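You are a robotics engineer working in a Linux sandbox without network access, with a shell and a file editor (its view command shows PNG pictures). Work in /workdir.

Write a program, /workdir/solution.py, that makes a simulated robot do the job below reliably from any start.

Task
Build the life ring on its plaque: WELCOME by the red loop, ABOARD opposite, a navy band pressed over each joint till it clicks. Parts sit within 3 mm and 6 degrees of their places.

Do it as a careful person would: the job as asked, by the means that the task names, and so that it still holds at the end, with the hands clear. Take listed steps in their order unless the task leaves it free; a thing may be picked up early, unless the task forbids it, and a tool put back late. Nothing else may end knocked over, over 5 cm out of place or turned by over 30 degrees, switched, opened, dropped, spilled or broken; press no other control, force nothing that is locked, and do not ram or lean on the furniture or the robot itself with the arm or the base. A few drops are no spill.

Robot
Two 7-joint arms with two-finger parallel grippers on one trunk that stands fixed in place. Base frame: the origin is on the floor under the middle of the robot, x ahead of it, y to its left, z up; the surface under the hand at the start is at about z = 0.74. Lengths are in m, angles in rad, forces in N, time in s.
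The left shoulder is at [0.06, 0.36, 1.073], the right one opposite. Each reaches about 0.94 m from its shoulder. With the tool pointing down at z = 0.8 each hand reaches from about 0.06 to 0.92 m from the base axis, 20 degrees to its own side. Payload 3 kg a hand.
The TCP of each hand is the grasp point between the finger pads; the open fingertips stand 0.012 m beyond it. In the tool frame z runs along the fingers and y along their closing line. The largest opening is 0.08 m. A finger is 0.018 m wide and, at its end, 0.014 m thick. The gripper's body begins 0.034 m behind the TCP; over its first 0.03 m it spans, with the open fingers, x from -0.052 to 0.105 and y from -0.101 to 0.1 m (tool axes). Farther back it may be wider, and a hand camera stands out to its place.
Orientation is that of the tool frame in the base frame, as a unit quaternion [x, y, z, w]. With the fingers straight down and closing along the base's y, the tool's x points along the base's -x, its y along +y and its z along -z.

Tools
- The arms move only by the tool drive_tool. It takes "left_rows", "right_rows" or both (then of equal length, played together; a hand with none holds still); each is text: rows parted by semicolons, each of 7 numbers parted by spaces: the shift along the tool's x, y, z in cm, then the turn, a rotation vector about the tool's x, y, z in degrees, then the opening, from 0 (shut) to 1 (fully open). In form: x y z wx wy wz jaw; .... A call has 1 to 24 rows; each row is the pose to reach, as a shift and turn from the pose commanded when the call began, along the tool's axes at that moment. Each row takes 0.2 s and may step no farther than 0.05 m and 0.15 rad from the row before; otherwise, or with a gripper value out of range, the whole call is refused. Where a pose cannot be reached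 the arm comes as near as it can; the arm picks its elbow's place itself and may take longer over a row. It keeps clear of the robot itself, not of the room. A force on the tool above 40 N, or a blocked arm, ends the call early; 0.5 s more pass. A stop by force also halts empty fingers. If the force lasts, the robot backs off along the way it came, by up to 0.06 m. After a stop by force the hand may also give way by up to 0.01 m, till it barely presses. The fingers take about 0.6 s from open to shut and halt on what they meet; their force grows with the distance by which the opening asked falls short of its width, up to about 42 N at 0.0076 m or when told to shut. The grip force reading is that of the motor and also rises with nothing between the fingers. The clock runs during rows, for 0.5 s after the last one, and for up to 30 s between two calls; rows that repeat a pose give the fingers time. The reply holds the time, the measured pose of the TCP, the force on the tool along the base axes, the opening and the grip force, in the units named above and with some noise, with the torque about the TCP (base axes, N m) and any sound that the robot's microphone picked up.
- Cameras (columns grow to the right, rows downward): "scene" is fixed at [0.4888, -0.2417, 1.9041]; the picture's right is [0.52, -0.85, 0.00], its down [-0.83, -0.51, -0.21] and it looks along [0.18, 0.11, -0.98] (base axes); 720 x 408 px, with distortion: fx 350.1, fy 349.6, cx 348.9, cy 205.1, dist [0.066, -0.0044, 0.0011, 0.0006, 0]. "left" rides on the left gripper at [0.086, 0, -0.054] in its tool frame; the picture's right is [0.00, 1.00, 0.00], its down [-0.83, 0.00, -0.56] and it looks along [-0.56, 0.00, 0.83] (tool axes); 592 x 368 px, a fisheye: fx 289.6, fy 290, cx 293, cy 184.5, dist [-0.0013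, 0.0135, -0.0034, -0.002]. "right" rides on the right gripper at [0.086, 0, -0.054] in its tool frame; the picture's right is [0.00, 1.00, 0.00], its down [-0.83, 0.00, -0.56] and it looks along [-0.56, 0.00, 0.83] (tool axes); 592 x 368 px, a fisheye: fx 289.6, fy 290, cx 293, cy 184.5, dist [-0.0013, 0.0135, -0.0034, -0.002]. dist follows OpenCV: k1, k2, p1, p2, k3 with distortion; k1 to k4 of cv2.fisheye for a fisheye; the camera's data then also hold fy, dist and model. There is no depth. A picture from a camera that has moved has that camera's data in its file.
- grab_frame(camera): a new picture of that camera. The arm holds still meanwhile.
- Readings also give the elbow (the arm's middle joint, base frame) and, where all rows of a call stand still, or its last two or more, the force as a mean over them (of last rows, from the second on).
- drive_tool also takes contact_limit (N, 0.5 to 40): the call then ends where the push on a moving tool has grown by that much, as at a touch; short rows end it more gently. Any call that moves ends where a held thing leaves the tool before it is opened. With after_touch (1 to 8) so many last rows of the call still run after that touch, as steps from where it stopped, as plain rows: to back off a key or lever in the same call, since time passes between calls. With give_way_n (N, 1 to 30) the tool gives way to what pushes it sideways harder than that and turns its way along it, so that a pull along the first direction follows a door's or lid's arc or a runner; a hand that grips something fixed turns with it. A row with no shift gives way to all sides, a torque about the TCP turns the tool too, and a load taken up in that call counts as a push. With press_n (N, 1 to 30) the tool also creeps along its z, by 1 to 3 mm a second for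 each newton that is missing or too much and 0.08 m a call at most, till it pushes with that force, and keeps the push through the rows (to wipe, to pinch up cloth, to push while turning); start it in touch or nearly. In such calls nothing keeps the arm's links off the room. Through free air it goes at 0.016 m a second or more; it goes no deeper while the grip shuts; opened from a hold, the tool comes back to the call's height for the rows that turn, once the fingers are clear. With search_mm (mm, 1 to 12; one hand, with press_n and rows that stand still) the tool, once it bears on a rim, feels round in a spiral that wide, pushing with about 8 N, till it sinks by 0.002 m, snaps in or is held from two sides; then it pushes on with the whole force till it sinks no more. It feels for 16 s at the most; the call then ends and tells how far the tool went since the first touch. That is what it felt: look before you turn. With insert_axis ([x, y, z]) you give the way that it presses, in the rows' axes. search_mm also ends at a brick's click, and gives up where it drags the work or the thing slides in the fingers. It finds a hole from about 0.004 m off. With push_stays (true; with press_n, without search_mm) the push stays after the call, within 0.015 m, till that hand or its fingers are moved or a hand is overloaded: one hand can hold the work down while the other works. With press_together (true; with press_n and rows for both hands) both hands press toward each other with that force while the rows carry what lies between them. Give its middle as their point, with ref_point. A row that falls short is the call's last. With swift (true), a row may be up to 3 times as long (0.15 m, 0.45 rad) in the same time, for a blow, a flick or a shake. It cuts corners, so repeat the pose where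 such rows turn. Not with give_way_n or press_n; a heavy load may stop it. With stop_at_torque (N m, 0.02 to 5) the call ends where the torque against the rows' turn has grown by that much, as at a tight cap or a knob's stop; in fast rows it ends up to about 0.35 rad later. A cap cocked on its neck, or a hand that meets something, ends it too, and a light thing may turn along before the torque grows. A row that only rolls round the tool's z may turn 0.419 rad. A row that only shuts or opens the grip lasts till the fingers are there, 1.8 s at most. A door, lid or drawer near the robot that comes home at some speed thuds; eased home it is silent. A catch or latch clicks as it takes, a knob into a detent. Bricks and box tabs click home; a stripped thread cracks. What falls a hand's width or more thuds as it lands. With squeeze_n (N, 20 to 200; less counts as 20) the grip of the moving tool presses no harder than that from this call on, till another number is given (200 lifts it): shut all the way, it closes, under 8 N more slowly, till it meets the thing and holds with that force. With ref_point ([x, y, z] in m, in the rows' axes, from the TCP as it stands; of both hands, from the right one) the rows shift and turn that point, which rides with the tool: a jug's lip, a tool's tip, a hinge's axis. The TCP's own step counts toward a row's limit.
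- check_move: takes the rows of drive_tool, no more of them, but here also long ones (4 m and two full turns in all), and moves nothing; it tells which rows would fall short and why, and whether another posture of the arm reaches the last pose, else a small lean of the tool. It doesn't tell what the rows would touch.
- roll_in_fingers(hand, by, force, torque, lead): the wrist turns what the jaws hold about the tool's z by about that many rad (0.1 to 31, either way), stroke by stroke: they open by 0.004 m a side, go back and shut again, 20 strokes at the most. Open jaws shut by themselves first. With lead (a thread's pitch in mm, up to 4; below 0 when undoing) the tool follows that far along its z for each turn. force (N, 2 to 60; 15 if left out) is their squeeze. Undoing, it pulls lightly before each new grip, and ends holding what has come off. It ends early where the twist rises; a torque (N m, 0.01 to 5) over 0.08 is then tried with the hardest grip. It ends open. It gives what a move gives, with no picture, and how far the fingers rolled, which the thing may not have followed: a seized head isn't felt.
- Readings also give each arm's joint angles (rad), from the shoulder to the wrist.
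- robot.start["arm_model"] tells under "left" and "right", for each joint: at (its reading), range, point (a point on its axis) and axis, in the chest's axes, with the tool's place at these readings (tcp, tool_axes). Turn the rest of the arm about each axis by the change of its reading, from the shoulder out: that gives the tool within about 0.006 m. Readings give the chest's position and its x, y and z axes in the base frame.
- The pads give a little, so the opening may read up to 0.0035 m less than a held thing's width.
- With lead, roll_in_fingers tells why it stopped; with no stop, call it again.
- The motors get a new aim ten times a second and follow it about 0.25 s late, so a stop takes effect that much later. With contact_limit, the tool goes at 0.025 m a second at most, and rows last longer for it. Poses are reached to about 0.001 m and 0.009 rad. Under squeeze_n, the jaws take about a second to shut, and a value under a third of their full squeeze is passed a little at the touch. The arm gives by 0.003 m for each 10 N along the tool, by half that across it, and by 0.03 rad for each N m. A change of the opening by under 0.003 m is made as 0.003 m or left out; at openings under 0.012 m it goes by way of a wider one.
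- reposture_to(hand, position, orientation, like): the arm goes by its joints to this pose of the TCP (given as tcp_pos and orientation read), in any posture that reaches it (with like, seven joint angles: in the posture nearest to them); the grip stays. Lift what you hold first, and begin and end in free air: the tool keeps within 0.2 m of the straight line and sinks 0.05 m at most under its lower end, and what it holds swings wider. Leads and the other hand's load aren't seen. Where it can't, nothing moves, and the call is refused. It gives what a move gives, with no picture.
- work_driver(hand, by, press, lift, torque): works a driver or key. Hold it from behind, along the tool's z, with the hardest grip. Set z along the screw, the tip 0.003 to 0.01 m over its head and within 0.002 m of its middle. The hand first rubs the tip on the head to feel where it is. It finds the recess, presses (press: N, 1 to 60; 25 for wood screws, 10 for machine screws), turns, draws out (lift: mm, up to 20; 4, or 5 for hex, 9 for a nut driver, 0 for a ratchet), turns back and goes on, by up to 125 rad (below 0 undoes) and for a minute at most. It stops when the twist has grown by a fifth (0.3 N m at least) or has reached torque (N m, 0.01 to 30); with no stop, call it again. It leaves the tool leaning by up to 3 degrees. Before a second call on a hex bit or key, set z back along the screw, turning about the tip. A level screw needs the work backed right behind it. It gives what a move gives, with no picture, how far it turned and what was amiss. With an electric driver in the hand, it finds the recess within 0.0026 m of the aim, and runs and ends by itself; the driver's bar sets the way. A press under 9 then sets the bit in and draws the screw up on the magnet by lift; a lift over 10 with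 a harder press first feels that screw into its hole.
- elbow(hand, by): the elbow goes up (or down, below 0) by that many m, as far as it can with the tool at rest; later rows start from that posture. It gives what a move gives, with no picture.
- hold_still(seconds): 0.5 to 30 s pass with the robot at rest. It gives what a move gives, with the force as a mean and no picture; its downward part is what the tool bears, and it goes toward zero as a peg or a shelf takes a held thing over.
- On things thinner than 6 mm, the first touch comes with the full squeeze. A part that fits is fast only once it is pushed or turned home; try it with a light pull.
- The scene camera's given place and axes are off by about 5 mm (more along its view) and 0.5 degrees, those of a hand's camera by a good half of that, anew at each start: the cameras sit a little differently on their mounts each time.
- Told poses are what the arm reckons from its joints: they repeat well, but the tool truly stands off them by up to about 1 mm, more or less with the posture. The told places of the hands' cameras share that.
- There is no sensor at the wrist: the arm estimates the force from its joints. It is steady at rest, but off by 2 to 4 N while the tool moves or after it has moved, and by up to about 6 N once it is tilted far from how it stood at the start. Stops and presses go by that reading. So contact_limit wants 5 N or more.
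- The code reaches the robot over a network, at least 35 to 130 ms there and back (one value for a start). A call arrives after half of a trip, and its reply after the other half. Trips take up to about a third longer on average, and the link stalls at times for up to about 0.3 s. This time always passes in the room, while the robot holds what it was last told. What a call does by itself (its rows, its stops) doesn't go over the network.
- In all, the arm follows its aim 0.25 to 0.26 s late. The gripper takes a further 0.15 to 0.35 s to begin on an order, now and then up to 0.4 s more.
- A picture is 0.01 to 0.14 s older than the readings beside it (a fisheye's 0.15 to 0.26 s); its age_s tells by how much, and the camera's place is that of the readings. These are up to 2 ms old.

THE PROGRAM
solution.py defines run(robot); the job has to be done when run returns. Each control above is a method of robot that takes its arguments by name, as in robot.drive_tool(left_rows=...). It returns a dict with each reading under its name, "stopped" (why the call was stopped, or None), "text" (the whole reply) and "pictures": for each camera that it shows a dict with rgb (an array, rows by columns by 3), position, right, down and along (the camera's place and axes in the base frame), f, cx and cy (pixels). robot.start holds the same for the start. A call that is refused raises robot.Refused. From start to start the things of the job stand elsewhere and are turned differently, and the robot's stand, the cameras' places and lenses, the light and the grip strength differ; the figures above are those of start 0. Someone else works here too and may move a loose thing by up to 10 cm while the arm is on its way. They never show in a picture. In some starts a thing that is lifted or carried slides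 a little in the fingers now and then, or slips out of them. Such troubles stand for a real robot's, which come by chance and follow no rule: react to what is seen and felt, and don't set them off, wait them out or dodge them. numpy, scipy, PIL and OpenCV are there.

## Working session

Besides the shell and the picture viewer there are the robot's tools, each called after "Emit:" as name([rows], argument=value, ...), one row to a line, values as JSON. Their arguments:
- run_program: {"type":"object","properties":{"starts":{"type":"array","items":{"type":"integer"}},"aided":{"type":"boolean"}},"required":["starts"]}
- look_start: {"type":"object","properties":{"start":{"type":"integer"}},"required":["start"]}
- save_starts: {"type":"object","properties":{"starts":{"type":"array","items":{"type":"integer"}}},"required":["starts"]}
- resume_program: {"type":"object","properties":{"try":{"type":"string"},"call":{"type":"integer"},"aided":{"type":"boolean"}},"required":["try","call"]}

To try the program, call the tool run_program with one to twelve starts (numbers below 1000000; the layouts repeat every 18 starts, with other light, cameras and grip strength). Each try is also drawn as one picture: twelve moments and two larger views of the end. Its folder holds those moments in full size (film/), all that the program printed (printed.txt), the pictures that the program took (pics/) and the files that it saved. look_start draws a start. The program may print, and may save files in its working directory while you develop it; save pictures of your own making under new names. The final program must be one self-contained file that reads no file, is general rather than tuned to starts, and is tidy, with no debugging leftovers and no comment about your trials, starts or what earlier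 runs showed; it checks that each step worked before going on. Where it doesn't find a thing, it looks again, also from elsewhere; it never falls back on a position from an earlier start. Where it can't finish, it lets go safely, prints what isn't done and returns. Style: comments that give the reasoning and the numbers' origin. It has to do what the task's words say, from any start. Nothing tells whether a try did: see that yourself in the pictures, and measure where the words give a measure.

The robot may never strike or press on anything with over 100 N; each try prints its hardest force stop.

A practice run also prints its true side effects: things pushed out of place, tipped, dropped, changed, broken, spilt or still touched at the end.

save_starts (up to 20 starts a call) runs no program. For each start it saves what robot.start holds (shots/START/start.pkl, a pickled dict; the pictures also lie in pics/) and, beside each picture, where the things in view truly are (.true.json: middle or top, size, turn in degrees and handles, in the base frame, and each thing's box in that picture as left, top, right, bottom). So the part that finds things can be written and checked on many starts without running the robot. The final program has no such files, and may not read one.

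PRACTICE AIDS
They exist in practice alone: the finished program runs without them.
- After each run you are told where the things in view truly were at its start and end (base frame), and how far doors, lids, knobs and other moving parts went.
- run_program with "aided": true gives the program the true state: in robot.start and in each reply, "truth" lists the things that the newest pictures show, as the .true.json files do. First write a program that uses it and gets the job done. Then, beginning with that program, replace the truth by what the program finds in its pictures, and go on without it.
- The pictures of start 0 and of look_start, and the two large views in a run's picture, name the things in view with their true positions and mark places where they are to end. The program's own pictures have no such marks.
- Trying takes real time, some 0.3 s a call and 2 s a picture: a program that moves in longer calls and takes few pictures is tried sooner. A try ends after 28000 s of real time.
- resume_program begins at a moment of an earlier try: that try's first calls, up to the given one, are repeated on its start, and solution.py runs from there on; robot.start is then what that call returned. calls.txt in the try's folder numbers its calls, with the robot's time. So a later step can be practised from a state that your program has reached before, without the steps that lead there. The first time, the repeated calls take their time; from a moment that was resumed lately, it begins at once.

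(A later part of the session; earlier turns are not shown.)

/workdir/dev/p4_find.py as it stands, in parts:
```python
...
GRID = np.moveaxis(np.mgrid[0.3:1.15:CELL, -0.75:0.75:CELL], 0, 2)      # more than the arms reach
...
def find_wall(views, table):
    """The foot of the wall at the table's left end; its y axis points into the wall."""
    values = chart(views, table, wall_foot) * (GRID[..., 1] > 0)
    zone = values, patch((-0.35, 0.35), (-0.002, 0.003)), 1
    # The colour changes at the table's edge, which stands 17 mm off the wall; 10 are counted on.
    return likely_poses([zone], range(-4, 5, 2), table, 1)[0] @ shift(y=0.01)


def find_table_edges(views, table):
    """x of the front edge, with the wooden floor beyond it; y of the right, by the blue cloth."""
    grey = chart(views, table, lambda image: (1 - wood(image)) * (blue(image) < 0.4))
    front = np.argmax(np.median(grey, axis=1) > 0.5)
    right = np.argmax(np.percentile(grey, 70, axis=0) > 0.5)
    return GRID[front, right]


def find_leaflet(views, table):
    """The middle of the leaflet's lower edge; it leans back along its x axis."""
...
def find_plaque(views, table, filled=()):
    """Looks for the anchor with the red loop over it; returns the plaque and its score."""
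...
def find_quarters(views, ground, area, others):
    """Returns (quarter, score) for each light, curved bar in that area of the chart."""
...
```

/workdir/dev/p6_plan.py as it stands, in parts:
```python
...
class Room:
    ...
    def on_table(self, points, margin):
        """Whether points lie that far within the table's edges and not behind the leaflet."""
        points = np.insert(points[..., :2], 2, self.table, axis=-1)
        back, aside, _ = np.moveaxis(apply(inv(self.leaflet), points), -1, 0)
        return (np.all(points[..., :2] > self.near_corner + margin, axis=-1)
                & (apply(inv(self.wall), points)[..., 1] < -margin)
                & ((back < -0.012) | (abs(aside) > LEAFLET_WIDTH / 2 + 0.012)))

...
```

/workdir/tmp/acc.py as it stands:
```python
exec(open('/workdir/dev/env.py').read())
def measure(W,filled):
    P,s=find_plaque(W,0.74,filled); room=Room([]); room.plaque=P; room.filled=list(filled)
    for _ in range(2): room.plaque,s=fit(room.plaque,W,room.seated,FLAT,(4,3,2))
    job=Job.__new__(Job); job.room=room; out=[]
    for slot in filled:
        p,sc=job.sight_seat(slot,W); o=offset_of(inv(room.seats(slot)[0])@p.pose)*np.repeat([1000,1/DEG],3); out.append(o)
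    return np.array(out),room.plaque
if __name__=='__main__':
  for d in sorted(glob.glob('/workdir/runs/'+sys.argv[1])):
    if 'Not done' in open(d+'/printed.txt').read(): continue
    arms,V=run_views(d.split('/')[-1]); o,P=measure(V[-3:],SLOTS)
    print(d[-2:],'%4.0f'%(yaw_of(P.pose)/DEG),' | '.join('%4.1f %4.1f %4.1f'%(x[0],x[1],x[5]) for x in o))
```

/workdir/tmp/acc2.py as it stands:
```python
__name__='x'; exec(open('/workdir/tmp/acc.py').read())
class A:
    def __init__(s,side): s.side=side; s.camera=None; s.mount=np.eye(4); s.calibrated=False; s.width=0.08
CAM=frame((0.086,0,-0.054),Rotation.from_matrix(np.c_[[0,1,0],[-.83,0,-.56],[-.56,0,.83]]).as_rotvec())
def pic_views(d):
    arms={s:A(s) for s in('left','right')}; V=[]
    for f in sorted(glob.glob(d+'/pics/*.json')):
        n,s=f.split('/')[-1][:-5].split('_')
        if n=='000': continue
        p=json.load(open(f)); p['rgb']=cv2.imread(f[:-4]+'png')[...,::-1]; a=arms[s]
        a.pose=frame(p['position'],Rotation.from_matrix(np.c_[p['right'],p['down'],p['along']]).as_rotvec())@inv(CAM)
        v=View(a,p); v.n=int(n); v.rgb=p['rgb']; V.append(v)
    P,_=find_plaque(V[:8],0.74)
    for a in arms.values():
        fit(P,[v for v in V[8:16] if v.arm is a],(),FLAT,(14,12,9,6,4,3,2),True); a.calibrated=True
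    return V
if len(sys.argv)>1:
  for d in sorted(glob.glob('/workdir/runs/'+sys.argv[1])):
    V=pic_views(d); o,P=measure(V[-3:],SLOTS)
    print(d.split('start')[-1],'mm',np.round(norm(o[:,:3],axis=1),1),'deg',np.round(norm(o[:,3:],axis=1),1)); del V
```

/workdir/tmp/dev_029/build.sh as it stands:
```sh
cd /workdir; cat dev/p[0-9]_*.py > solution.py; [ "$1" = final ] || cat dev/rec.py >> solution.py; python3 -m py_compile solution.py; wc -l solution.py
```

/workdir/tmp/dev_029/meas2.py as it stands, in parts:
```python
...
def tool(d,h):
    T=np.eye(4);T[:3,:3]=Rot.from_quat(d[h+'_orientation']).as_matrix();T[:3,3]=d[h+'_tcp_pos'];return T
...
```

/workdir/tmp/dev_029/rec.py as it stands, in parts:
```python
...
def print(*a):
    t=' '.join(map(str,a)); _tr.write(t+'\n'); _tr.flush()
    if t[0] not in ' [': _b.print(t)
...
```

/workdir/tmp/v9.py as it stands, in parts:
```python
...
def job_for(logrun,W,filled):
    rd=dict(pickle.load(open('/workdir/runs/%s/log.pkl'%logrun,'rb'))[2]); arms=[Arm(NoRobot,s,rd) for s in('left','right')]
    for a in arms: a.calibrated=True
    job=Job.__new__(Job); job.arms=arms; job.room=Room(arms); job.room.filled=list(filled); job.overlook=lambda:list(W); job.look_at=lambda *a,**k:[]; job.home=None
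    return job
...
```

```bash
cd /workdir && sh dev/build.sh final; awk 'length>100{print FILENAME": "FNR}' solution.py; python3 -m pyflakes solution.py 2>&1 | head; grep -n -i "open(\|pickle\|truth\|debug\|trial\|start [0-9]" solution.py; cat dev/p0_doc.py dev/p1_geom.py; sed -n 1,144p dev/p2_shapes.py; diff tmp/solution_035.py solution.py | grep '^>' | cut -c3-
```

```text
1955 solution.py
python3.13: No module named pyflakes
1060:    The shut fingertips fit in a circle of 17 mm radius; they start 4 mm off."""
"""Builds the life ring on its plaque.

The steps follow the leaflet: WELCOME by the red loop, ABOARD opposite, the two plain
quarters, then a navy band pressed over each joint till it clicks.

The pegs leave under 1 mm of play, far less than the cameras are off on their mounts. So
the hand cameras are first calibrated on the plaque's anchor, and a held part is measured
against the plaque in one picture just before it goes down. A plaque that stands too far
away is slid nearer, and back at the end. A part that cannot be taken with a grasp fit for
mounting is first set down in front of the robot.

Every step is checked by sight, opening, force or sound. One that fails raises a Setback:
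the hands are freed, the table is surveyed anew, and the job goes on from what is found.
"""

import collections
import contextlib
import functools
import itertools

import cv2
import numpy as np
from scipy.ndimage import gaussian_filter1d
from scipy.spatial import cKDTree
from scipy.spatial.transform import Rotation

MM = 0.001
DEG = np.pi / 180
inv = np.linalg.inv
norm = np.linalg.norm


# --------------------------------------------------------------------------------------
# Poses (4 x 4 matrices)
# --------------------------------------------------------------------------------------

def unit(v):
    return v / np.maximum(norm(v, axis=-1, keepdims=True), 1e-12)


def wrap(angle):
    return (angle + np.pi) % (2 * np.pi) - np.pi


def frame(position=(0, 0, 0), rotvec=(0, 0, 0)):
    pose = np.eye(4)
    pose[:3, :3] = cv2.Rodrigues(np.array(rotvec, float))[0]
    pose[:3, 3] = position
    return pose


def shift(x=0.0, y=0.0, z=0.0):
    return frame((x, y, z))


def turn(x=0.0, y=0.0, z=0.0):
    return frame(rotvec=(x, y, z))


def rotvec_of(pose):
    return Rotation.from_matrix(pose[:3, :3]).as_rotvec()


def apply(pose, points):
    return points @ pose[:3, :3].T + pose[:3, 3]


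def offset_of(pose):
    return np.r_[pose[:3, 3], rotvec_of(pose)]


def between(start, goal, count):
    """Evenly spaced poses from start to goal, both included."""
    steps = np.linspace(np.zeros(6), offset_of(inv(start) @ goal), count)
    return [start @ frame(step[:3], step[3:]) for step in steps]


def gap(a, b):
    """Distance and angle between two poses."""
    return norm(a[:3, 3] - b[:3, 3]), norm(rotvec_of(inv(a) @ b))


def swing(a, b):
    """The shortest turn that takes direction a to direction b, as a rotation vector."""
    axis = np.cross(a, b)
    return unit(axis) * np.arctan2(norm(axis), np.dot(a, b))


def yaw_of(pose):
    return np.arctan2(-pose[0, 1], pose[1, 1])


UP = np.array([0.0, 0.0, 1.0])
FINGERS_DOWN = turn(y=np.pi)


def tool_at(position, yaw=0.0):
    """Fingers down, the camera looking toward yaw."""
    return frame(position, (0, 0, yaw)) @ FINGERS_DOWN


# --------------------------------------------------------------------------------------
# Shapes. Their sizes are the kit's own, measured in calibrated close-up pictures.
# A part's frame: origin under its middle, x out from the ring's centre, y along the
# ring, z up. The plaque's frame: origin in the middle of its face, x toward the loop.
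# --------------------------------------------------------------------------------------

RING_RADIUS = 88 * MM               # the ring's centre line, on which the pegs stand
QUARTER_HEIGHT = 28 * MM
PEG_HEIGHT = 12 * MM
PEG_RADIUS = 4 * MM
PEG_SPREAD = (27, 21, 14, 21)       # degrees off each quarter's middle, from the loop on
PLAQUE_RADIUS = 128 * MM
PLAQUE_THICKNESS = 14 * MM
BOARD_DEPTH, BOARD_WIDTH, BOARD_THICKNESS = 0.24, 0.31, 9 * MM
LEAFLET_WIDTH, LEAFLET_HEIGHT, LEAFLET_LEAN = 0.42, 0.297, 25 * DEG      # an A3 sheet on a stand


class Shape:
    """edges: middle, run and both face normals of each mesh edge, to find the outline;
    hulls: convex pieces, to draw what it hides; cloud: surface points, to keep clear of;
    contrast: weights of red, green and blue that rise across its outline, if any do."""

    def __init__(self, edges, hulls, cloud, contrast=None, width=None):
        self.edges, self.hulls, self.cloud = edges, np.array(hulls), cloud
        self.contrast, self.width = contrast, width


def along_ring(degrees):
    return turn(z=degrees * DEG) @ shift(RING_RADIUS)


def on_arc(degrees):
    """From a quarter's frame to a like frame that far along it."""
    return shift(-RING_RADIUS) @ along_ring(degrees)


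def arc(centre, radii, first, last, count):
    angles = np.linspace(first, last, count) * DEG
    return centre + np.c_[np.cos(angles), np.sin(angles)] * radii


def arch(half_width, shoulder, height, count):
    """Two upright sides joined by half an ellipse."""
    side = np.linspace((half_width, 0), (half_width, shoulder), 4)[:-1]
    dome = arc((0, shoulder), (half_width, height - shoulder), 0, 180, count)
    return np.r_[side, dome, side[::-1] * (-1, 1)]


def revolve(profile, degrees):
    section = np.insert(profile, 1, 0, axis=1)
    return np.array([apply(turn(z=angle * DEG), section) for angle in degrees])


def corners(box):
    return np.array(list(itertools.product(*box)), float)


def solid_edges(sections):
    """Edges of the solid through these closed sections: lengthwise ones, crosswise ones."""
    following = np.roll(sections, -1, axis=1)
    middles = sections.mean(axis=1, keepdims=True)
    faces = np.cross(following[1:] - sections[:-1], sections[1:] - following[:-1])
    faces = unit(faces) * np.sign(np.sum(faces * (sections - middles)[:-1]))
    caps = []
    for end, inner in ((0, 1), (-1, -2)):
        normal = unit(np.cross(sections[end], following[end]).sum(axis=0))
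        normal *= np.sign(normal @ (middles[end, 0] - middles[inner, 0]))
        caps.append(np.broadcast_to(normal, sections[:1].shape))
    capped = np.concatenate([caps[0], faces, caps[1]])
    lengthwise = ((sections[1:] + sections[:-1]) / 2, sections[1:] - sections[:-1],
                  faces, np.roll(faces, 1, axis=1))
    crosswise = ((sections + following) / 2, following - sections, capped[:-1], capped[1:])
    return np.stack(lengthwise, axis=2), np.stack(crosswise, axis=2)


def painted_edges(line):
    """Edges of a flat print that lies to the left of this line."""
    points = np.insert(line, 2, 0, axis=1)
    runs = np.diff(points, axis=0)
    outward = 1e-3 * unit(np.cross(runs, UP))
    return np.stack([points[:-1] + runs / 2, runs, outward + UP, outward - UP], axis=1)


def joined(edge_lists):
    return np.concatenate([edges.reshape(-1, 4, 3) for edges in edge_lists])


def in_quarter(points):
    """Whether points lie within a quarter; the sizes are those of quarter_shape."""
    x, y, z = np.moveaxis(points + (RING_RADIUS, 0, 0), -1, 0)
    across, up = (np.hypot(x, y) - RING_RADIUS) / (22 * MM), (z - 11 * MM) / (17 * MM)
    return (abs(y) < x) & (z > 0) & (np.hypot(across, np.maximum(up, 0)) < 1)


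def quarter_shape():
    profile = np.r_[arch(22, 11, 28, 17), np.linspace((-22, 0), (22, 0), 12)[1:-1]] * MM
    sections = revolve(profile + (RING_RADIUS, 0), np.linspace(-44.27, 44.27, 37))
    sections -= (RING_RADIUS, 0, 0)
    hulls = [sections[[i, i + 3], :23].reshape(-1, 3) for i in range(0, 36, 3)]
    cloud = sections[::2, :23:2].reshape(-1, 3)
    return Shape(joined(solid_edges(sections)), hulls, cloud, width=44 * MM)


def band_shape():
    profile = np.r_[arch(26.1, 12, 31.6, 19), arch(23.5, 11.3, 28.9, 19)[::-1]] * MM
    sections = np.array([np.insert(profile, 1, y * MM, axis=1)
                         for y in np.linspace(-12.8, 12.8, 7)])
    hulls = [sections[::6][:, [i, i + 2, -1 - i, -3 - i]].reshape(-1, 3) for i in range(0, 24, 2)]
    cloud = sections[::2, :25:2].reshape(-1, 3)
    return Shape(joined(solid_edges(sections)), hulls, cloud, (0.65, 0.65, -0.4), 52 * MM)


def plaque_shape():
    line = np.linspace
    fluke = (-18.25, 37.3), (-1.76, 30.55), (-12.4, 22.3)
    half_anchor = [
        arc((31.7, 0), 8.54, 0, 150, 13), arc((31.7, 0), 4.92, 180, 0, 10),          # eye
        line((10, 3.3), (-29, 3.3), 20),                                             # shank
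        line((10.94, 16.5), (10.94, 5), 7), line((16.45, 5), (16.45, 16.5), 7),      # stock
        arc((-7.9, 0), 31.68, 120, 180, 18), arc((-7.9, 0), 25.32, 169, 123, 12),    # arm
        line(fluke[1], fluke[0], 12)[1:-1], line(fluke[2], fluke[1], 12)[1:-1]]
    edges = [painted_edges(stroke * MM) for stroke in half_anchor]
    edges += [painted_edges(stroke[::-1] * (MM, -MM)) for stroke in half_anchor]
    rings = (4.08, 0), (4.08, 3.7), (4.08, 7.4), (4.08, 11), (3.2, 11.8)      # its top is chamfered
    peg = np.array([np.insert(arc((0, 0), r, 0, 330, 12), 2, z, axis=1) for r, z in rings])
    pegs = [peg * MM + apply(turn(z=(90 * k + side * spread) * DEG), np.array([RING_RADIUS, 0, 0]))
            for k, spread in enumerate(PEG_SPREAD) for side in (-1, 1)]
    for sections in pegs:
        edges += solid_edges(sections)
    # Only the rope's inner side stands against the blue face; the loop's block hides some.
    rope = revolve(arc((122.3, 2.8), 3.3, 0, 330, 12) * MM, np.linspace(14, 346, 70))
    edges.append(solid_edges(rope)[0][:, 3:8])
    loop = np.mgrid[122:166:7, -16:17:8, 6:7].reshape(3, -1).T * MM
    face = np.mgrid[-128:129:8, -128:129:8, 0:1].reshape(3, -1).T * MM
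    rim = np.insert(arc((0, 0), PLAQUE_RADIUS, 0, 357, 120), 2, 0, axis=1)
    cloud = np.concatenate([face[norm(face, axis=1) <= PLAQUE_RADIUS], rim, loop,
                            *(sections[::2, ::3].reshape(-1, 3) for sections in pegs)])
    block = corners(((116, 142), (-17, 17), (-14, 9))) * MM
    return Shape(joined(edges), [block], cloud, (-0.2, 0.3, 0.8))


QUARTER, BAND, PLAQUE = quarter_shape(), band_shape(), plaque_shape()


        hulls = apply(inv(self.pose) @ pose, hulls)
        in_front = hulls[hulls[..., 2].max(axis=1) > 0]
        for hull in np.round(self.pixels(in_front) * 16).astype(np.int32):
# Shares of an outline that lie on edges. True fits give 0.7 to 1; from afar, false ones up to 0.7,
# and the right thing the wrong way up nearly as much as a true one.
FAINT, FOUND, SURE, EXACT = 0.4, 0.6, 0.8, 0.9
        if best[1] > EXACT:
            if best_of(fits)[1] > EXACT:
    def solve(self, tools, swivel, slack=0.0):
        low, high = (self.limits + (-slack, slack)).T
        inside = np.all((joints > low) & (joints < high), axis=1)
def spots_behind(part, heading):
    """Poses of the upright hand from which to push a part along the heading's x axis.
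    The shut fingertips fit in a circle of 17 mm radius; they start 4 mm off."""
    ahead, aside, above = apply(inv(heading), part.cloud).T
    for tips, line in itertools.product((6, 15), (0, -10, 10, -20, 20)):
        off_line = abs(aside - line * MM)
        met = ahead[(off_line < 9 * MM) & (above > (tips + 2) * MM)]
        start = ahead[off_line < 0.02].min(initial=0) - 0.021
        if len(met) and met.min() - start < 0.03:
            yield heading @ tool_at((start, line * MM, (tips + 12) * MM))


def spots_on(part):
    """Poses of the upright hand from which to drag a quarter by its top, as off the wall. Only
    a press on its inner side keeps it from rolling. Leaning fingertips reach 15 mm down."""
    if part.shape is QUARTER:
        for inward, angle in itertools.product((14, 10, 6), (0, -15, 15)):
            top = np.array([-inward * MM, 0, 0 if part.upturned else QUARTER_HEIGHT])
            yield tool_at(apply(part.pose @ on_arc(angle), top) + 0.019 * UP)


    def postures(self, arm, groups, slacks=(0.0,)):
        with the elbow leaning so that all of them are in reach (NaN if they are not).
        A slack is how much of the joints' margins may be used up."""
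        for slack, swivel in itertools.product(slacks, (-0.1, -0.35, -0.6, 0.15)):
                joints, good = arm.model.solve(groups[wanting].reshape(-1, 4, 4), swivel, slack)
        """How shut fingers can move a part that they cannot get around into more room, or None:
        (where they come down, the joints for hovering there, the move, whether on its top)."""
            for on_top, spots in ((False, spots_behind(part, heading)), (True, spots_on(part))):
                poses = [spot @ turn(z=yaw * DEG) @ turn(y=pitch * DEG)
                         for spot, pitch in itertools.product(spots, (0, 15, 30, 54))
                         for yaw in (0, 180, 90, -90)]
                touches = [Grasp(0, inv(part.pose) @ pose, None, 0, False) for pose in poses]
                touches = self.untried(part, touches)
                for touch, joints in self.workable(arm, part.pose, touches, self.cloud(), push):
                    tool = part.pose @ touch.pose
                    if self.clearance(between(tool, push @ tool, 8), 0, cloud).min() > MARGIN:
                        return touch, joints, push, on_top
MAX_SETBACKS = 15   # over any one part
        # The wall is assumed nearer than it is; a part that lies against it shows by how much.
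        beyond = [apply(inv(room.wall), part.cloud)[:, 1].max() for part in room.loose]
        room.wall = room.wall @ shift(y=np.clip(max(beyond, default=0) - MARGIN, 0, 0.012))
    def nudge(self, arm, part, touch, joints, push, on_top):
        """Comes down beside a part and pushes it along, or on its top and drags it."""
        if on_top:
            arm.rise(-0.012, contact_limit=TOUCH)
            down = -UP @ arm.pose[:3, :3]
            arm.slide(push @ arm.pose, speed=0.025, press_n=TOUCH, insert_axis=down.tolist())
            arm.rise(0.012)
        else:
            arm.slide(push @ arm.pose, contact_limit=2 * TOUCH)
            joints = room.postures(arm, [way], (0, 0.1))[0]      # the margins are for corrections
                    raise Setback(f"the {part.name} had to be moved clear")
```

```bash
cd /workdir && cat > tmp/v15.py <<'EOF'
import sys; pats=sys.argv[1:]; sys.argv[1:]=[]
exec(open('/workdir/tmp/v9.py').read())
cv2.setNumThreads(1)
_fit=fit
for d in [d for p in pats for d in sorted(glob.glob('/workdir/runs/'+p))]:
    V=pic_views(d)[:16]; job=job_for('032_start82',V,[]); room=job.room; W=V[:8]
    room.wall,room.leaflet=find_wall(W,.74),find_leaflet(W,.74); room.near_corner=find_table_edges(W,.74)
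    F=find_quarters(V,.74,room.on_table(GRID,0.01),[])
    print(d.split('start')[-1],' '.join('%s%.2f'%('U' if p.upturned else '',s) for p,s in sorted(F,key=lambda r:-r[1])[:6]),flush=True)
EOF
export OMP_NUM_THREADS=1 OPENBLAS_NUM_THREADS=1; ls runs | grep -c "^03[2345]"; (python3 tmp/v15.py '035_*' '034_*' > tmp/o1.txt 2>&1 & python3 tmp/v15.py '033_*' '032_start8*' > tmp/o2.txt 2>&1; wait); cat tmp/o1.txt tmp/o2.txt
```

```text
42
114 0.99 0.98 0.98 0.97 0.48 U0.45
115 1.00 0.98 0.98 0.94 0.46 0.44
116 0.99 0.99 0.97 0.97 0.59 0.49
117 0.98 0.98 0.98 0.96 U0.53 U0.43
118 0.99 0.97 0.97 0.95 0.49 0.42
119 1.00 0.99 0.99 0.92 0.49 U0.40
120 1.00 1.00 0.99 0.99 0.47 0.40
121 0.98 0.98 0.97 0.97 0.65 U0.64
122 0.98 0.95 0.93 0.90 0.60 0.50
123 0.99 0.99 0.96 0.96 0.55 0.49
124 1.00 0.99 0.98 0.97 0.50 U0.45
125 0.99 0.97 0.97 0.97 U0.49 0.45
102 1.00 1.00 1.00 0.99 0.36 U0.36
103 0.98 0.98 0.96 0.96 0.59 0.57
104 0.98 0.98 0.96 0.96 0.57 0.49
105 0.99 0.99 0.97 0.96 0.62 0.55
106 1.00 0.99 0.98 0.96 0.48 0.37
107 0.98 0.97 0.97 0.96 0.49 U0.49
100 0.99 0.99 0.98 0.98 0.53 U0.46
101 0.99 0.97 0.95 0.93 0.45 0.44
90 1.00 1.00 0.95 0.85 0.54 0.46
91 0.98 0.98 0.97 0.94 0.50 U0.50
92 1.00 0.98 0.97 0.97 0.58 0.53
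93 0.99 0.98 0.98 0.96 0.54 U0.52
94 1.00 0.97 0.96 0.94 0.83 0.48
95 0.99 0.99 0.99 0.98 U0.66 0.57
96 0.98 0.98 0.98 0.97 0.49 U0.42
97 1.00 0.98 0.98 0.96 0.49 0.41
98 0.99 0.98 0.97 0.97 0.63 U0.40
99 0.99 0.99 0.97 0.96 0.45 0.44
80 0.99 0.99 0.98 0.97 0.63 0.56
81 0.99 0.98 0.98 0.97 U0.80 0.47
82 0.99 0.99 0.98 0.98 0.53 0.50
83 0.99 0.99 0.90 0.90 0.52 0.50
84 1.00 1.00 1.00 0.99 U0.36 U0.36
85 0.99 0.98 0.98 0.97 0.73 0.65
86 0.99 0.98 0.98 0.95 0.60 0.52
87 0.99 0.99 0.99 0.97 0.60 0.50
88 0.99 0.99 0.99 0.96 U0.61 U0.39
89 0.98 0.98 0.98 0.97 U0.54 U0.51
```

```bash
cd /workdir && cp solution.py tmp/solution_040.py
```

```text
(no output)
```

Emit:
run_program(starts=[115,118,108,109,110,111,112,113])

```text
start 115: the program ran to its end; ended at 470 s after 296 calls; force stops 0; side effects: none; picture: runs/040_start115/film.png
truly, at the start (base frame, m): round plaque middle [0.699, 0.006, 0.753], turned -97.0 degrees; welcome ring quarter middle [0.792, 0.416, 0.763], turned -87.0 degrees; aboard ring quarter middle [0.655, 0.456, 0.763], turned 35.0 degrees; plain ring quarter middle [0.854, -0.447, 0.763], turned 81.0 degrees; plain ring quarter middle [0.673, -0.406, 0.763], turned 93.0 degrees; navy band middle [0.794, 0.261, 0.765], turned -132.0 degrees; navy band middle [0.642, 0.247, 0.765], turned -60.0 degrees; navy band middle [0.849, -0.304, 0.765], turned 108.0 degrees; navy band middle [0.715, -0.232, 0.765], turned -142.0 degrees; life ring parts board middle [0.754, -0.332, 0.744], turned -97.0 degrees; life ring parts board middle [0.729, 0.353, 0.744], turned -87.0 degrees
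truly, at the end (base frame, m): round plaque middle [0.694, 0.005, 0.753], turned -97.0 degrees; welcome ring quarter middle [0.754, -0.002, 0.768], turned -97.0 degrees; aboard ring quarter middle [0.599, 0.017, 0.768], turned 83.0 degrees; plain ring quarter middle [0.685, 0.085, 0.768], turned -7.0 degrees; plain ring quarter middle [0.666, -0.071, 0.768], turned 172.0 degrees; navy band middle [0.745, 0.061, 0.77], turned 173.0 degrees; navy band middle [0.623, 0.077, 0.77], turned 82.0 degrees; navy band middle [0.607, -0.045, 0.77], turned 172.0 degrees; navy band middle [0.729, -0.062, 0.77], turned -97.0 degrees; life ring parts board middle [0.729, 0.353, 0.744], turned -87.0 degrees; life ring parts board middle [0.754, -0.332, 0.744], turned -97.0 degrees
The life ring is built: all parts were seen in their places, and the bands clicked.

start 118: the program ran to its end; ended at 893 s after 531 calls; force stops 0; side effects: none; picture: runs/040_start118/film.png
truly, at the start (base frame, m): round plaque middle [0.668, -0.031, 0.753], turned 94.0 degrees; welcome ring quarter middle [0.799, 0.359, 0.762], turned 30.0 degrees; aboard ring quarter middle [0.557, 0.395, 0.763], turned 3.0 degrees; plain ring quarter middle [0.775, -0.452, 0.763], turned -151.0 degrees; plain ring quarter middle [0.596, -0.396, 0.763], turned -155.0 degrees; navy band middle [0.758, 0.168, 0.761], turned -79.0 degrees; navy band middle [0.594, 0.296, 0.765], turned 86.0 degrees; navy band middle [0.808, -0.315, 0.761], turned -22.0 degrees; navy band middle [0.673, -0.236, 0.765], turned 86.0 degrees; life ring parts board middle [0.665, 0.326, 0.744], turned -97.0 degrees; life ring parts board middle [0.691, -0.36, 0.744], turned -93.0 degrees
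truly, at the end (base frame, m): round plaque middle [0.665, -0.032, 0.753], turned 89.0 degrees; welcome ring quarter middle [0.604, -0.031, 0.768], turned 89.0 degrees; aboard ring quarter middle [0.76, -0.034, 0.768], turned -91.0 degrees; plain ring quarter middle [0.684, 0.046, 0.768], turned -2.0 degrees; plain ring quarter middle [0.681, -0.112, 0.768], turned 179.0 degrees; navy band middle [0.621, 0.031, 0.77], turned 89.0 degrees; navy band middle [0.745, 0.028, 0.77], turned -1.0 degrees; navy band middle [0.619, -0.093, 0.77], turned 178.0 degrees; navy band middle [0.743, -0.096, 0.77], turned 89.0 degrees; life ring parts board middle [0.665, 0.326, 0.744], turned -97.0 degrees; life ring parts board middle [0.691, -0.36, 0.744], turned -93.0 degrees
Looking again: something slipped from the left hand.
Looking again: something slipped from the left hand.
Looking again: something slipped from the right hand.
The life ring is built: all parts were seen in their places, and the bands clicked.

start 108: the program ran to its end; ended at 633 s after 386 calls; force stops 0; side effects: none; picture: runs/040_start108/film.png
truly, at the start (base frame, m): round plaque middle [0.711, -0.033, 0.753], turned 90.0 degrees; welcome ring quarter middle [0.843, 0.424, 0.763], turned 93.0 degrees; aboard ring quarter middle [0.698, 0.431, 0.763], turned 174.0 degrees; plain ring quarter middle [0.878, -0.369, 0.763], turned 179.0 degrees; plain ring quarter middle [0.666, -0.487, 0.763], turned 68.0 degrees; navy band middle [0.865, 0.227, 0.765], turned 83.0 degrees; navy band middle [0.656, 0.199, 0.761], turned -126.0 degrees; navy band middle [0.887, -0.236, 0.761], turned -168.0 degrees; navy band middle [0.683, -0.309, 0.765], turned 46.0 degrees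; life ring parts board middle [0.759, -0.383, 0.744], turned -94.0 degrees; life ring parts board middle [0.791, 0.322, 0.744], turned -101.0 degrees
truly, at the end (base frame, m): round plaque middle [0.707, -0.032, 0.753], turned 90.0 degrees; welcome ring quarter middle [0.646, -0.032, 0.768], turned 90.0 degrees; aboard ring quarter middle [0.802, -0.032, 0.768], turned -90.0 degrees; plain ring quarter middle [0.724, 0.047, 0.768], turned 0.0 degrees; plain ring quarter middle [0.725, -0.111, 0.768], turned -180.0 degrees; navy band middle [0.662, 0.03, 0.77], turned 90.0 degrees; navy band middle [0.786, 0.03, 0.77], turned 180.0 degrees; navy band middle [0.663, -0.094, 0.77], turned 1.0 degrees; navy band middle [0.786, -0.093, 0.77], turned 90.0 degrees; life ring parts board middle [0.76, -0.383, 0.744], turned -94.0 degrees
Looking again: something slipped from the right hand.
The life ring is built: all parts were seen in their places, and the bands clicked.

start 109: the program ran to its end; ended at 686 s after 416 calls; force stops 0; side effects: none; picture: runs/040_start109/film.png
truly, at the start (base frame, m): round plaque middle [0.783, -0.028, 0.753], turned -94.0 degrees; welcome ring quarter middle [0.855, 0.364, 0.761], turned 77.0 degrees; aboard ring quarter middle [0.676, 0.446, 0.763], turned -28.0 degrees; plain ring quarter middle [0.884, -0.502, 0.763], turned -128.0 degrees; plain ring quarter middle [0.724, -0.46, 0.763], turned -84.0 degrees; navy band middle [0.827, 0.158, 0.761], turned 12.0 degrees; navy band middle [0.664, 0.166, 0.765], turned 108.0 degrees; navy band middle [0.795, -0.203, 0.753], turned 14.0 degrees; navy band middle [0.708, -0.25, 0.765], turned -101.0 degrees; life ring parts board middle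 [0.732, 0.298, 0.744], turned -83.0 degrees; life ring parts board middle [0.78, -0.38, 0.744], turned -90.0 degrees
truly, at the end (base frame, m): round plaque middle [0.778, -0.028, 0.753], turned -93.0 degrees; welcome ring quarter middle [0.838, -0.032, 0.768], turned -93.0 degrees; aboard ring quarter middle [0.683, -0.021, 0.768], turned 87.0 degrees; plain ring quarter middle [0.764, 0.052, 0.768], turned -4.0 degrees; plain ring quarter middle [0.755, -0.105, 0.768], turned 176.0 degrees; navy band middle [0.703, 0.039, 0.77], turned -94.0 degrees; navy band middle [0.825, 0.031, 0.77], turned -3.0 degrees; navy band middle [0.695, -0.084, 0.77], turned -4.0 degrees; navy band middle [0.818, -0.093, 0.77], turned -94.0 degrees; life ring parts board middle [0.732, 0.298, 0.744], turned -83.0 degrees
Looking again: the plain quarter is not where it was seen.
The life ring is built: all parts were seen in their places, and the bands clicked.

start 110: the program ran to its end; ended at 477 s after 307 calls; force stops 0; side effects: none; picture: runs/040_start110/film.png
truly, at the start (base frame, m): round plaque middle [0.617, 0.066, 0.753], turned -87.0 degrees; welcome ring quarter middle [0.662, 0.473, 0.763], turned -118.0 degrees; aboard ring quarter middle [0.51, 0.479, 0.761], turned -120.0 degrees; plain ring quarter middle [0.692, -0.347, 0.763], turned -57.0 degrees; plain ring quarter middle [0.562, -0.349, 0.763], turned 89.0 degrees; navy band middle [0.755, 0.27, 0.761], turned -26.0 degrees; navy band middle [0.609, 0.254, 0.761], turned 61.0 degrees; navy band middle [0.74, -0.213, 0.765], turned 179.0 degrees; navy band middle [0.598, -0.141, 0.761], turned -84.0 degrees; life ring parts board middle [0.646, -0.303, 0.744],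 turned -94.0 degrees; life ring parts board middle [0.64, 0.399, 0.744], turned -93.0 degrees
truly, at the end (base frame, m): round plaque middle [0.536, 0.052, 0.753], turned -96.0 degrees; welcome ring quarter middle [0.596, 0.045, 0.768], turned -96.0 degrees; aboard ring quarter middle [0.439, 0.062, 0.768], turned 84.0 degrees; plain ring quarter middle [0.526, 0.132, 0.768], turned -6.0 degrees; plain ring quarter middle [0.509, -0.025, 0.768], turned 174.0 degrees; navy band middle [0.462, 0.121, 0.77], turned -96.0 degrees; navy band middle [0.585, 0.109, 0.77], turned -6.0 degrees; navy band middle [0.449, -0.002, 0.77], turned -6.0 degrees; navy band middle [0.572, -0.015, 0.77], turned -96.0 degrees; life ring parts board middle [0.646, -0.303, 0.744], turned -94.0 degrees; life ring parts board middle [0.64, 0.399, 0.744], turned -93.0 degrees; shredded paper tuft middle [0.328, -0.716, 0.983], turned -60.0 degrees
Looking again: the plaque is not where it was seen.
The life ring is built: all parts were seen in their places, and the bands clicked.

start 111: the program ran to its end; ended at 862 s after 522 calls; force stops 0; side effects: none; picture: runs/040_start111/film.png
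truly, at the start (base frame, m): round plaque middle [0.667, -0.03, 0.753], turned 87.0 degrees; welcome ring quarter middle [0.867, 0.427, 0.763], turned -104.0 degrees; aboard ring quarter middle [0.676, 0.384, 0.763], turned -30.0 degrees; plain ring quarter middle [0.83, -0.505, 0.763], turned -21.0 degrees; plain ring quarter middle [0.673, -0.502, 0.763], turned 78.0 degrees; navy band middle [0.843, 0.164, 0.765], turned -167.0 degrees; navy band middle [0.66, 0.194, 0.761], turned -92.0 degrees; navy band middle [0.809, -0.363, 0.765], turned 0.0 degrees; navy band middle [0.687, -0.246, 0.761], turned -14.0 degrees; life ring parts board middle [0.741, -0.407, 0.744], turned -86.0 degrees; life ring parts board middle [0.777, 0.289, 0.744], turned -90.0 degrees
truly, at the end (base frame, m): round plaque middle [0.662, -0.029, 0.753], turned 87.0 degrees; welcome ring quarter middle [0.601, -0.026, 0.768], turned 87.0 degrees; aboard ring quarter middle [0.758, -0.034, 0.768], turned -93.0 degrees; plain ring quarter middle [0.684, 0.049, 0.768], turned -3.0 degrees; plain ring quarter middle [0.676, -0.109, 0.768], turned 177.0 degrees; navy band middle [0.744, 0.028, 0.77], turned 177.0 degrees; navy band middle [0.621, 0.035, 0.77], turned 88.0 degrees; navy band middle [0.615, -0.089, 0.77], turned 176.0 degrees; navy band middle [0.738, -0.095, 0.77], turned 87.0 degrees; life ring parts board middle [0.741, -0.407, 0.744], turned -86.0 degrees
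truly, parts that move: left small pail handle turns from 0 (shut) to 266 (open) degrees: -0 at the start, -0 to -0 on the way, -0 at the end
Looking again: something slipped from the left hand.
Looking again: something slipped from the right hand.
Looking again: something slipped from the right hand.
Looking again: something slipped from the left hand.
The life ring is built: all parts were seen in their places, and the bands clicked.

start 112: the program ran to its end; ended at 615 s after 374 calls; force stops 0; side effects: none; picture: runs/040_start112/film.png
truly, at the start (base frame, m): round plaque middle [0.752, -0.043, 0.753], turned -88.0 degrees; welcome ring quarter middle [0.858, 0.324, 0.763], turned -22.0 degrees; aboard ring quarter middle [0.667, 0.393, 0.763], turned 77.0 degrees; plain ring quarter middle [0.858, -0.469, 0.763], turned -99.0 degrees; plain ring quarter middle [0.693, -0.435, 0.763], turned -2.0 degrees; navy band middle [0.835, 0.192, 0.761], turned -83.0 degrees; navy band middle [0.677, 0.267, 0.765], turned -100.0 degrees; navy band middle [0.849, -0.264, 0.765], turned -44.0 degrees; navy band middle [0.723, -0.304, 0.765], turned 169.0 degrees; life ring parts board middle [0.803, -0.4, 0.744], turned -99.0 degrees; life ring parts board middle [0.756, 0.35, 0.744], turned -92.0 degrees
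truly, at the end (base frame, m): round plaque middle [0.747, -0.04, 0.753], turned -89.0 degrees; welcome ring quarter middle [0.807, -0.039, 0.768], turned -89.0 degrees; aboard ring quarter middle [0.651, -0.042, 0.768], turned 90.0 degrees; plain ring quarter middle [0.728, 0.038, 0.768], turned 1.0 degrees; plain ring quarter middle [0.73, -0.118, 0.768], turned -180.0 degrees; navy band middle [0.667, 0.02, 0.77], turned 91.0 degrees; navy band middle [0.79, 0.023, 0.77], turned -178.0 degrees; navy band middle [0.668, -0.102, 0.77], turned 180.0 degrees; navy band middle [0.791, -0.101, 0.77], turned -89.0 degrees; life ring parts board middle [0.756, 0.35, 0.744], turned -92.0 degrees
The life ring is built: all parts were seen in their places, and the bands clicked.

start 113: the program ran to its end; ended at 694 s after 425 calls; force stops 0; side effects: none; picture: runs/040_start113/film.png
truly, at the start (base frame, m): round plaque middle [0.647, 0.059, 0.753], turned -88.0 degrees; welcome ring quarter middle [0.78, 0.457, 0.763], turned 132.0 degrees; aboard ring quarter middle [0.599, 0.46, 0.763], turned 143.0 degrees; plain ring quarter middle [0.785, -0.371, 0.763], turned -125.0 degrees; plain ring quarter middle [0.603, -0.417, 0.763], turned -153.0 degrees; navy band middle [0.725, 0.326, 0.765], turned -58.0 degrees; navy band middle [0.582, 0.274, 0.761], turned 110.0 degrees; navy band middle [0.81, -0.187, 0.761], turned 161.0 degrees; navy band middle [0.596, -0.129, 0.761], turned -159.0 degrees; life ring parts board middle [0.699, -0.274, 0.744], turned -87.0 degrees; life ring parts board middle [0.703, 0.418, 0.744], turned -93.0 degrees
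truly, at the end (base frame, m): round plaque middle [0.643, 0.056, 0.753], turned -87.0 degrees; welcome ring quarter middle [0.703, 0.058, 0.768], turned -87.0 degrees; aboard ring quarter middle [0.547, 0.052, 0.768], turned 93.0 degrees; plain ring quarter middle [0.621, 0.133, 0.768], turned 3.0 degrees; plain ring quarter middle [0.628, -0.023, 0.768], turned -178.0 degrees; navy band middle [0.683, 0.12, 0.77], turned -177.0 degrees; navy band middle [0.561, 0.115, 0.77], turned 93.0 degrees; navy band middle [0.69, -0.004, 0.77], turned -87.0 degrees; navy band middle [0.566, -0.008, 0.77], turned 3.0 degrees; life ring parts board middle [0.699, -0.274, 0.744], turned -87.0 degrees; shredded paper tuft middle [0.378, -0.716, 0.983], turned -60.0 degrees; life ring parts board middle [0.703, 0.418, 0.744], turned -93.0 degrees; left small pail handle middle [0.397, -0.758, 0.929], turned to -0.0 degrees (shut 0.0, open 266.0)
truly, parts that move: left small pail handle turns from 0 (shut) to 266 (open) degrees: -0 at the start, -0 to -0 on the way, -0 at the end
Looking again: something slipped from the left hand.
Looking again: the band is not where it was seen.
The life ring is built: all parts were seen in their places, and the bands clicked.
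```

```bash
cd /workdir && export OMP_NUM_THREADS=1 OPENBLAS_NUM_THREADS=1; cat > tmp/v16.py <<'EOF'
import sys; d=sys.argv[1]; sys.argv[1:]=[]
exec(open('/workdir/tmp/v9.py').read())
V=pic_views('/workdir/runs/'+d)
for v in V[8:30]:
    try: p,s=find_plaque([v],0.74)
    except Exception as e: continue
    if s>0.7: print(v.n,v.arm.side,'tcp',np.round(v.tool[:3,3],3),'plaque',PP(p.pose),round(s,2))
EOF
(python3 tmp/v16.py 040_start110 > tmp/o1.txt 2>&1 & python3 tmp/acc2.py '040_*' > tmp/o2.txt 2>&1; wait); cat tmp/o1.txt tmp/o2.txt; sed -n '58,72p' runs/040_start110/calls.txt | paste - - -
```

```text
33 left tcp [0.593 0.062 0.87 ] plaque [597.0, 64.6, 755.8] [-0.0, 0.0, 2.8] 0.94
36 left tcp [0.635 0.038 0.859] plaque [596.9, 64.4, 755.7] [-0.0, 0.0, 2.8] 0.92
40 left tcp [0.599 0.088 0.867] plaque [596.9, 64.4, 755.9] [-0.0, -0.0, 2.7] 0.9
43 left tcp [0.593 0.062 0.871] plaque [597.3, 64.4, 756.4] [-0.0, -0.0, 2.8] 0.93
48 right tcp [0.597 0.064 0.864] plaque [597.2, 64.3, 753.4] [-0.0, -0.0, 3.1] 0.93
52 right tcp [0.589 0.056 0.878] plaque [597.3, 64.3, 753.4] [-0.1, -0.0, 3.1] 0.97
56 right tcp [0.608 0.038 0.861] plaque [597.3, 64.6, 753.3] [-0.0, 0.0, 3.1] 0.89
59 right tcp [0.597 0.063 0.865] plaque [597.3, 64.2, 753.8] [-0.0, -0.0, 3.0] 0.95
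66 left tcp [0.512 0.061 0.843] plaque [596.9, 63.9, 756.1] [-0.0, -0.0, 2.7] 0.98
68 left tcp [0.512 0.06  0.807] plaque [516.0, 53.1, 756.3] [-0.0, 0.0, -6.1] 0.96
75 left tcp [0.559 0.1   1.001] plaque [515.2, 52.9, 755.4] [0.0, 0.0, -5.9] 0.94
82 left tcp [0.659 0.34  1.001] plaque [514.8, 53.5, 756.1] [-0.0, -0.0, -6.0] 0.97
85 left tcp [0.419 0.33  1.031] plaque [515.1, 52.7, 754.6] [0.0, -0.0, -5.9] 0.94
89 right tcp [ 0.559 -0.101  1.   ] plaque [515.5, 52.9, 752.6] [-0.0, -0.0, -5.7] 0.97
96 right tcp [ 0.659 -0.34   1.   ] plaque [514.9, 47.8, 755.8] [-0.0, 0.0, -5.3] 0.9
99 right tcp [ 0.419 -0.33   1.03 ] plaque [514.9, 52.6, 752.6] [-0.0, 0.0, -5.7] 0.88
108 mm [1.  0.6 1.  0.8 0.5 1.2 1.2 0.7] deg [0.4 0.2 0.7 0.5 0.7 0.6 0.6 0.7]
109 mm [0.8 0.8 0.5 0.5 1.3 1.  0.9 1.2] deg [0.4 0.3 0.3 0.7 0.2 1.1 0.9 0.5]
110 mm [0.4 0.8 0.8 1.  0.6 0.4 0.5 0.6] deg [0.4 0.2 0.9 0.6 0.5 0.2 0.4 0.3]
111 mm [0.8 0.6 0.2 1.2 0.6 1.6 1.3 0.3] deg [0.5 0.2 0.6 0.3 1.2 0.8 0.4 0.4]
112 mm [0.7 0.9 0.6 0.3 0.5 1.7 1.3 1.4] deg [0.5 0.4 0.5 0.6 0.9 0.5 1.  0.8]
113 mm [3.1 0.6 3.4 1.2 3.6 3.3 3.2 4.3] deg [0.8 0.1 1.1 0.7 0.4 0.4 0.1 0.3]
115 mm [0.8 0.8 0.6 0.9 0.9 1.  1.6 1.1] deg [0.6 0.3 0.1 0.7 0.8 0.9 1.1 0.6]
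118 mm [0.9 0.7 0.7 0.9 0.3 1.2 1.5 0.3] deg [0.7 0.1 0.5 0.6 0.9 0.8 0.3 0.6]
58 106.2 s drive_tool	59 108.2 s drive_tool	60 113.0 s reposture_to
61 114.0 s hold_still	62 114.1 s grab_frame	63 116.1 s reposture_to
64 117.2 s hold_still	65 117.2 s grab_frame	66 120.0 s reposture_to
67 121.0 s hold_still	68 121.1 s grab_frame	69 123.1 s reposture_to
70 124.2 s hold_still	71 124.3 s grab_frame	72 126.9 s reposture_to
```

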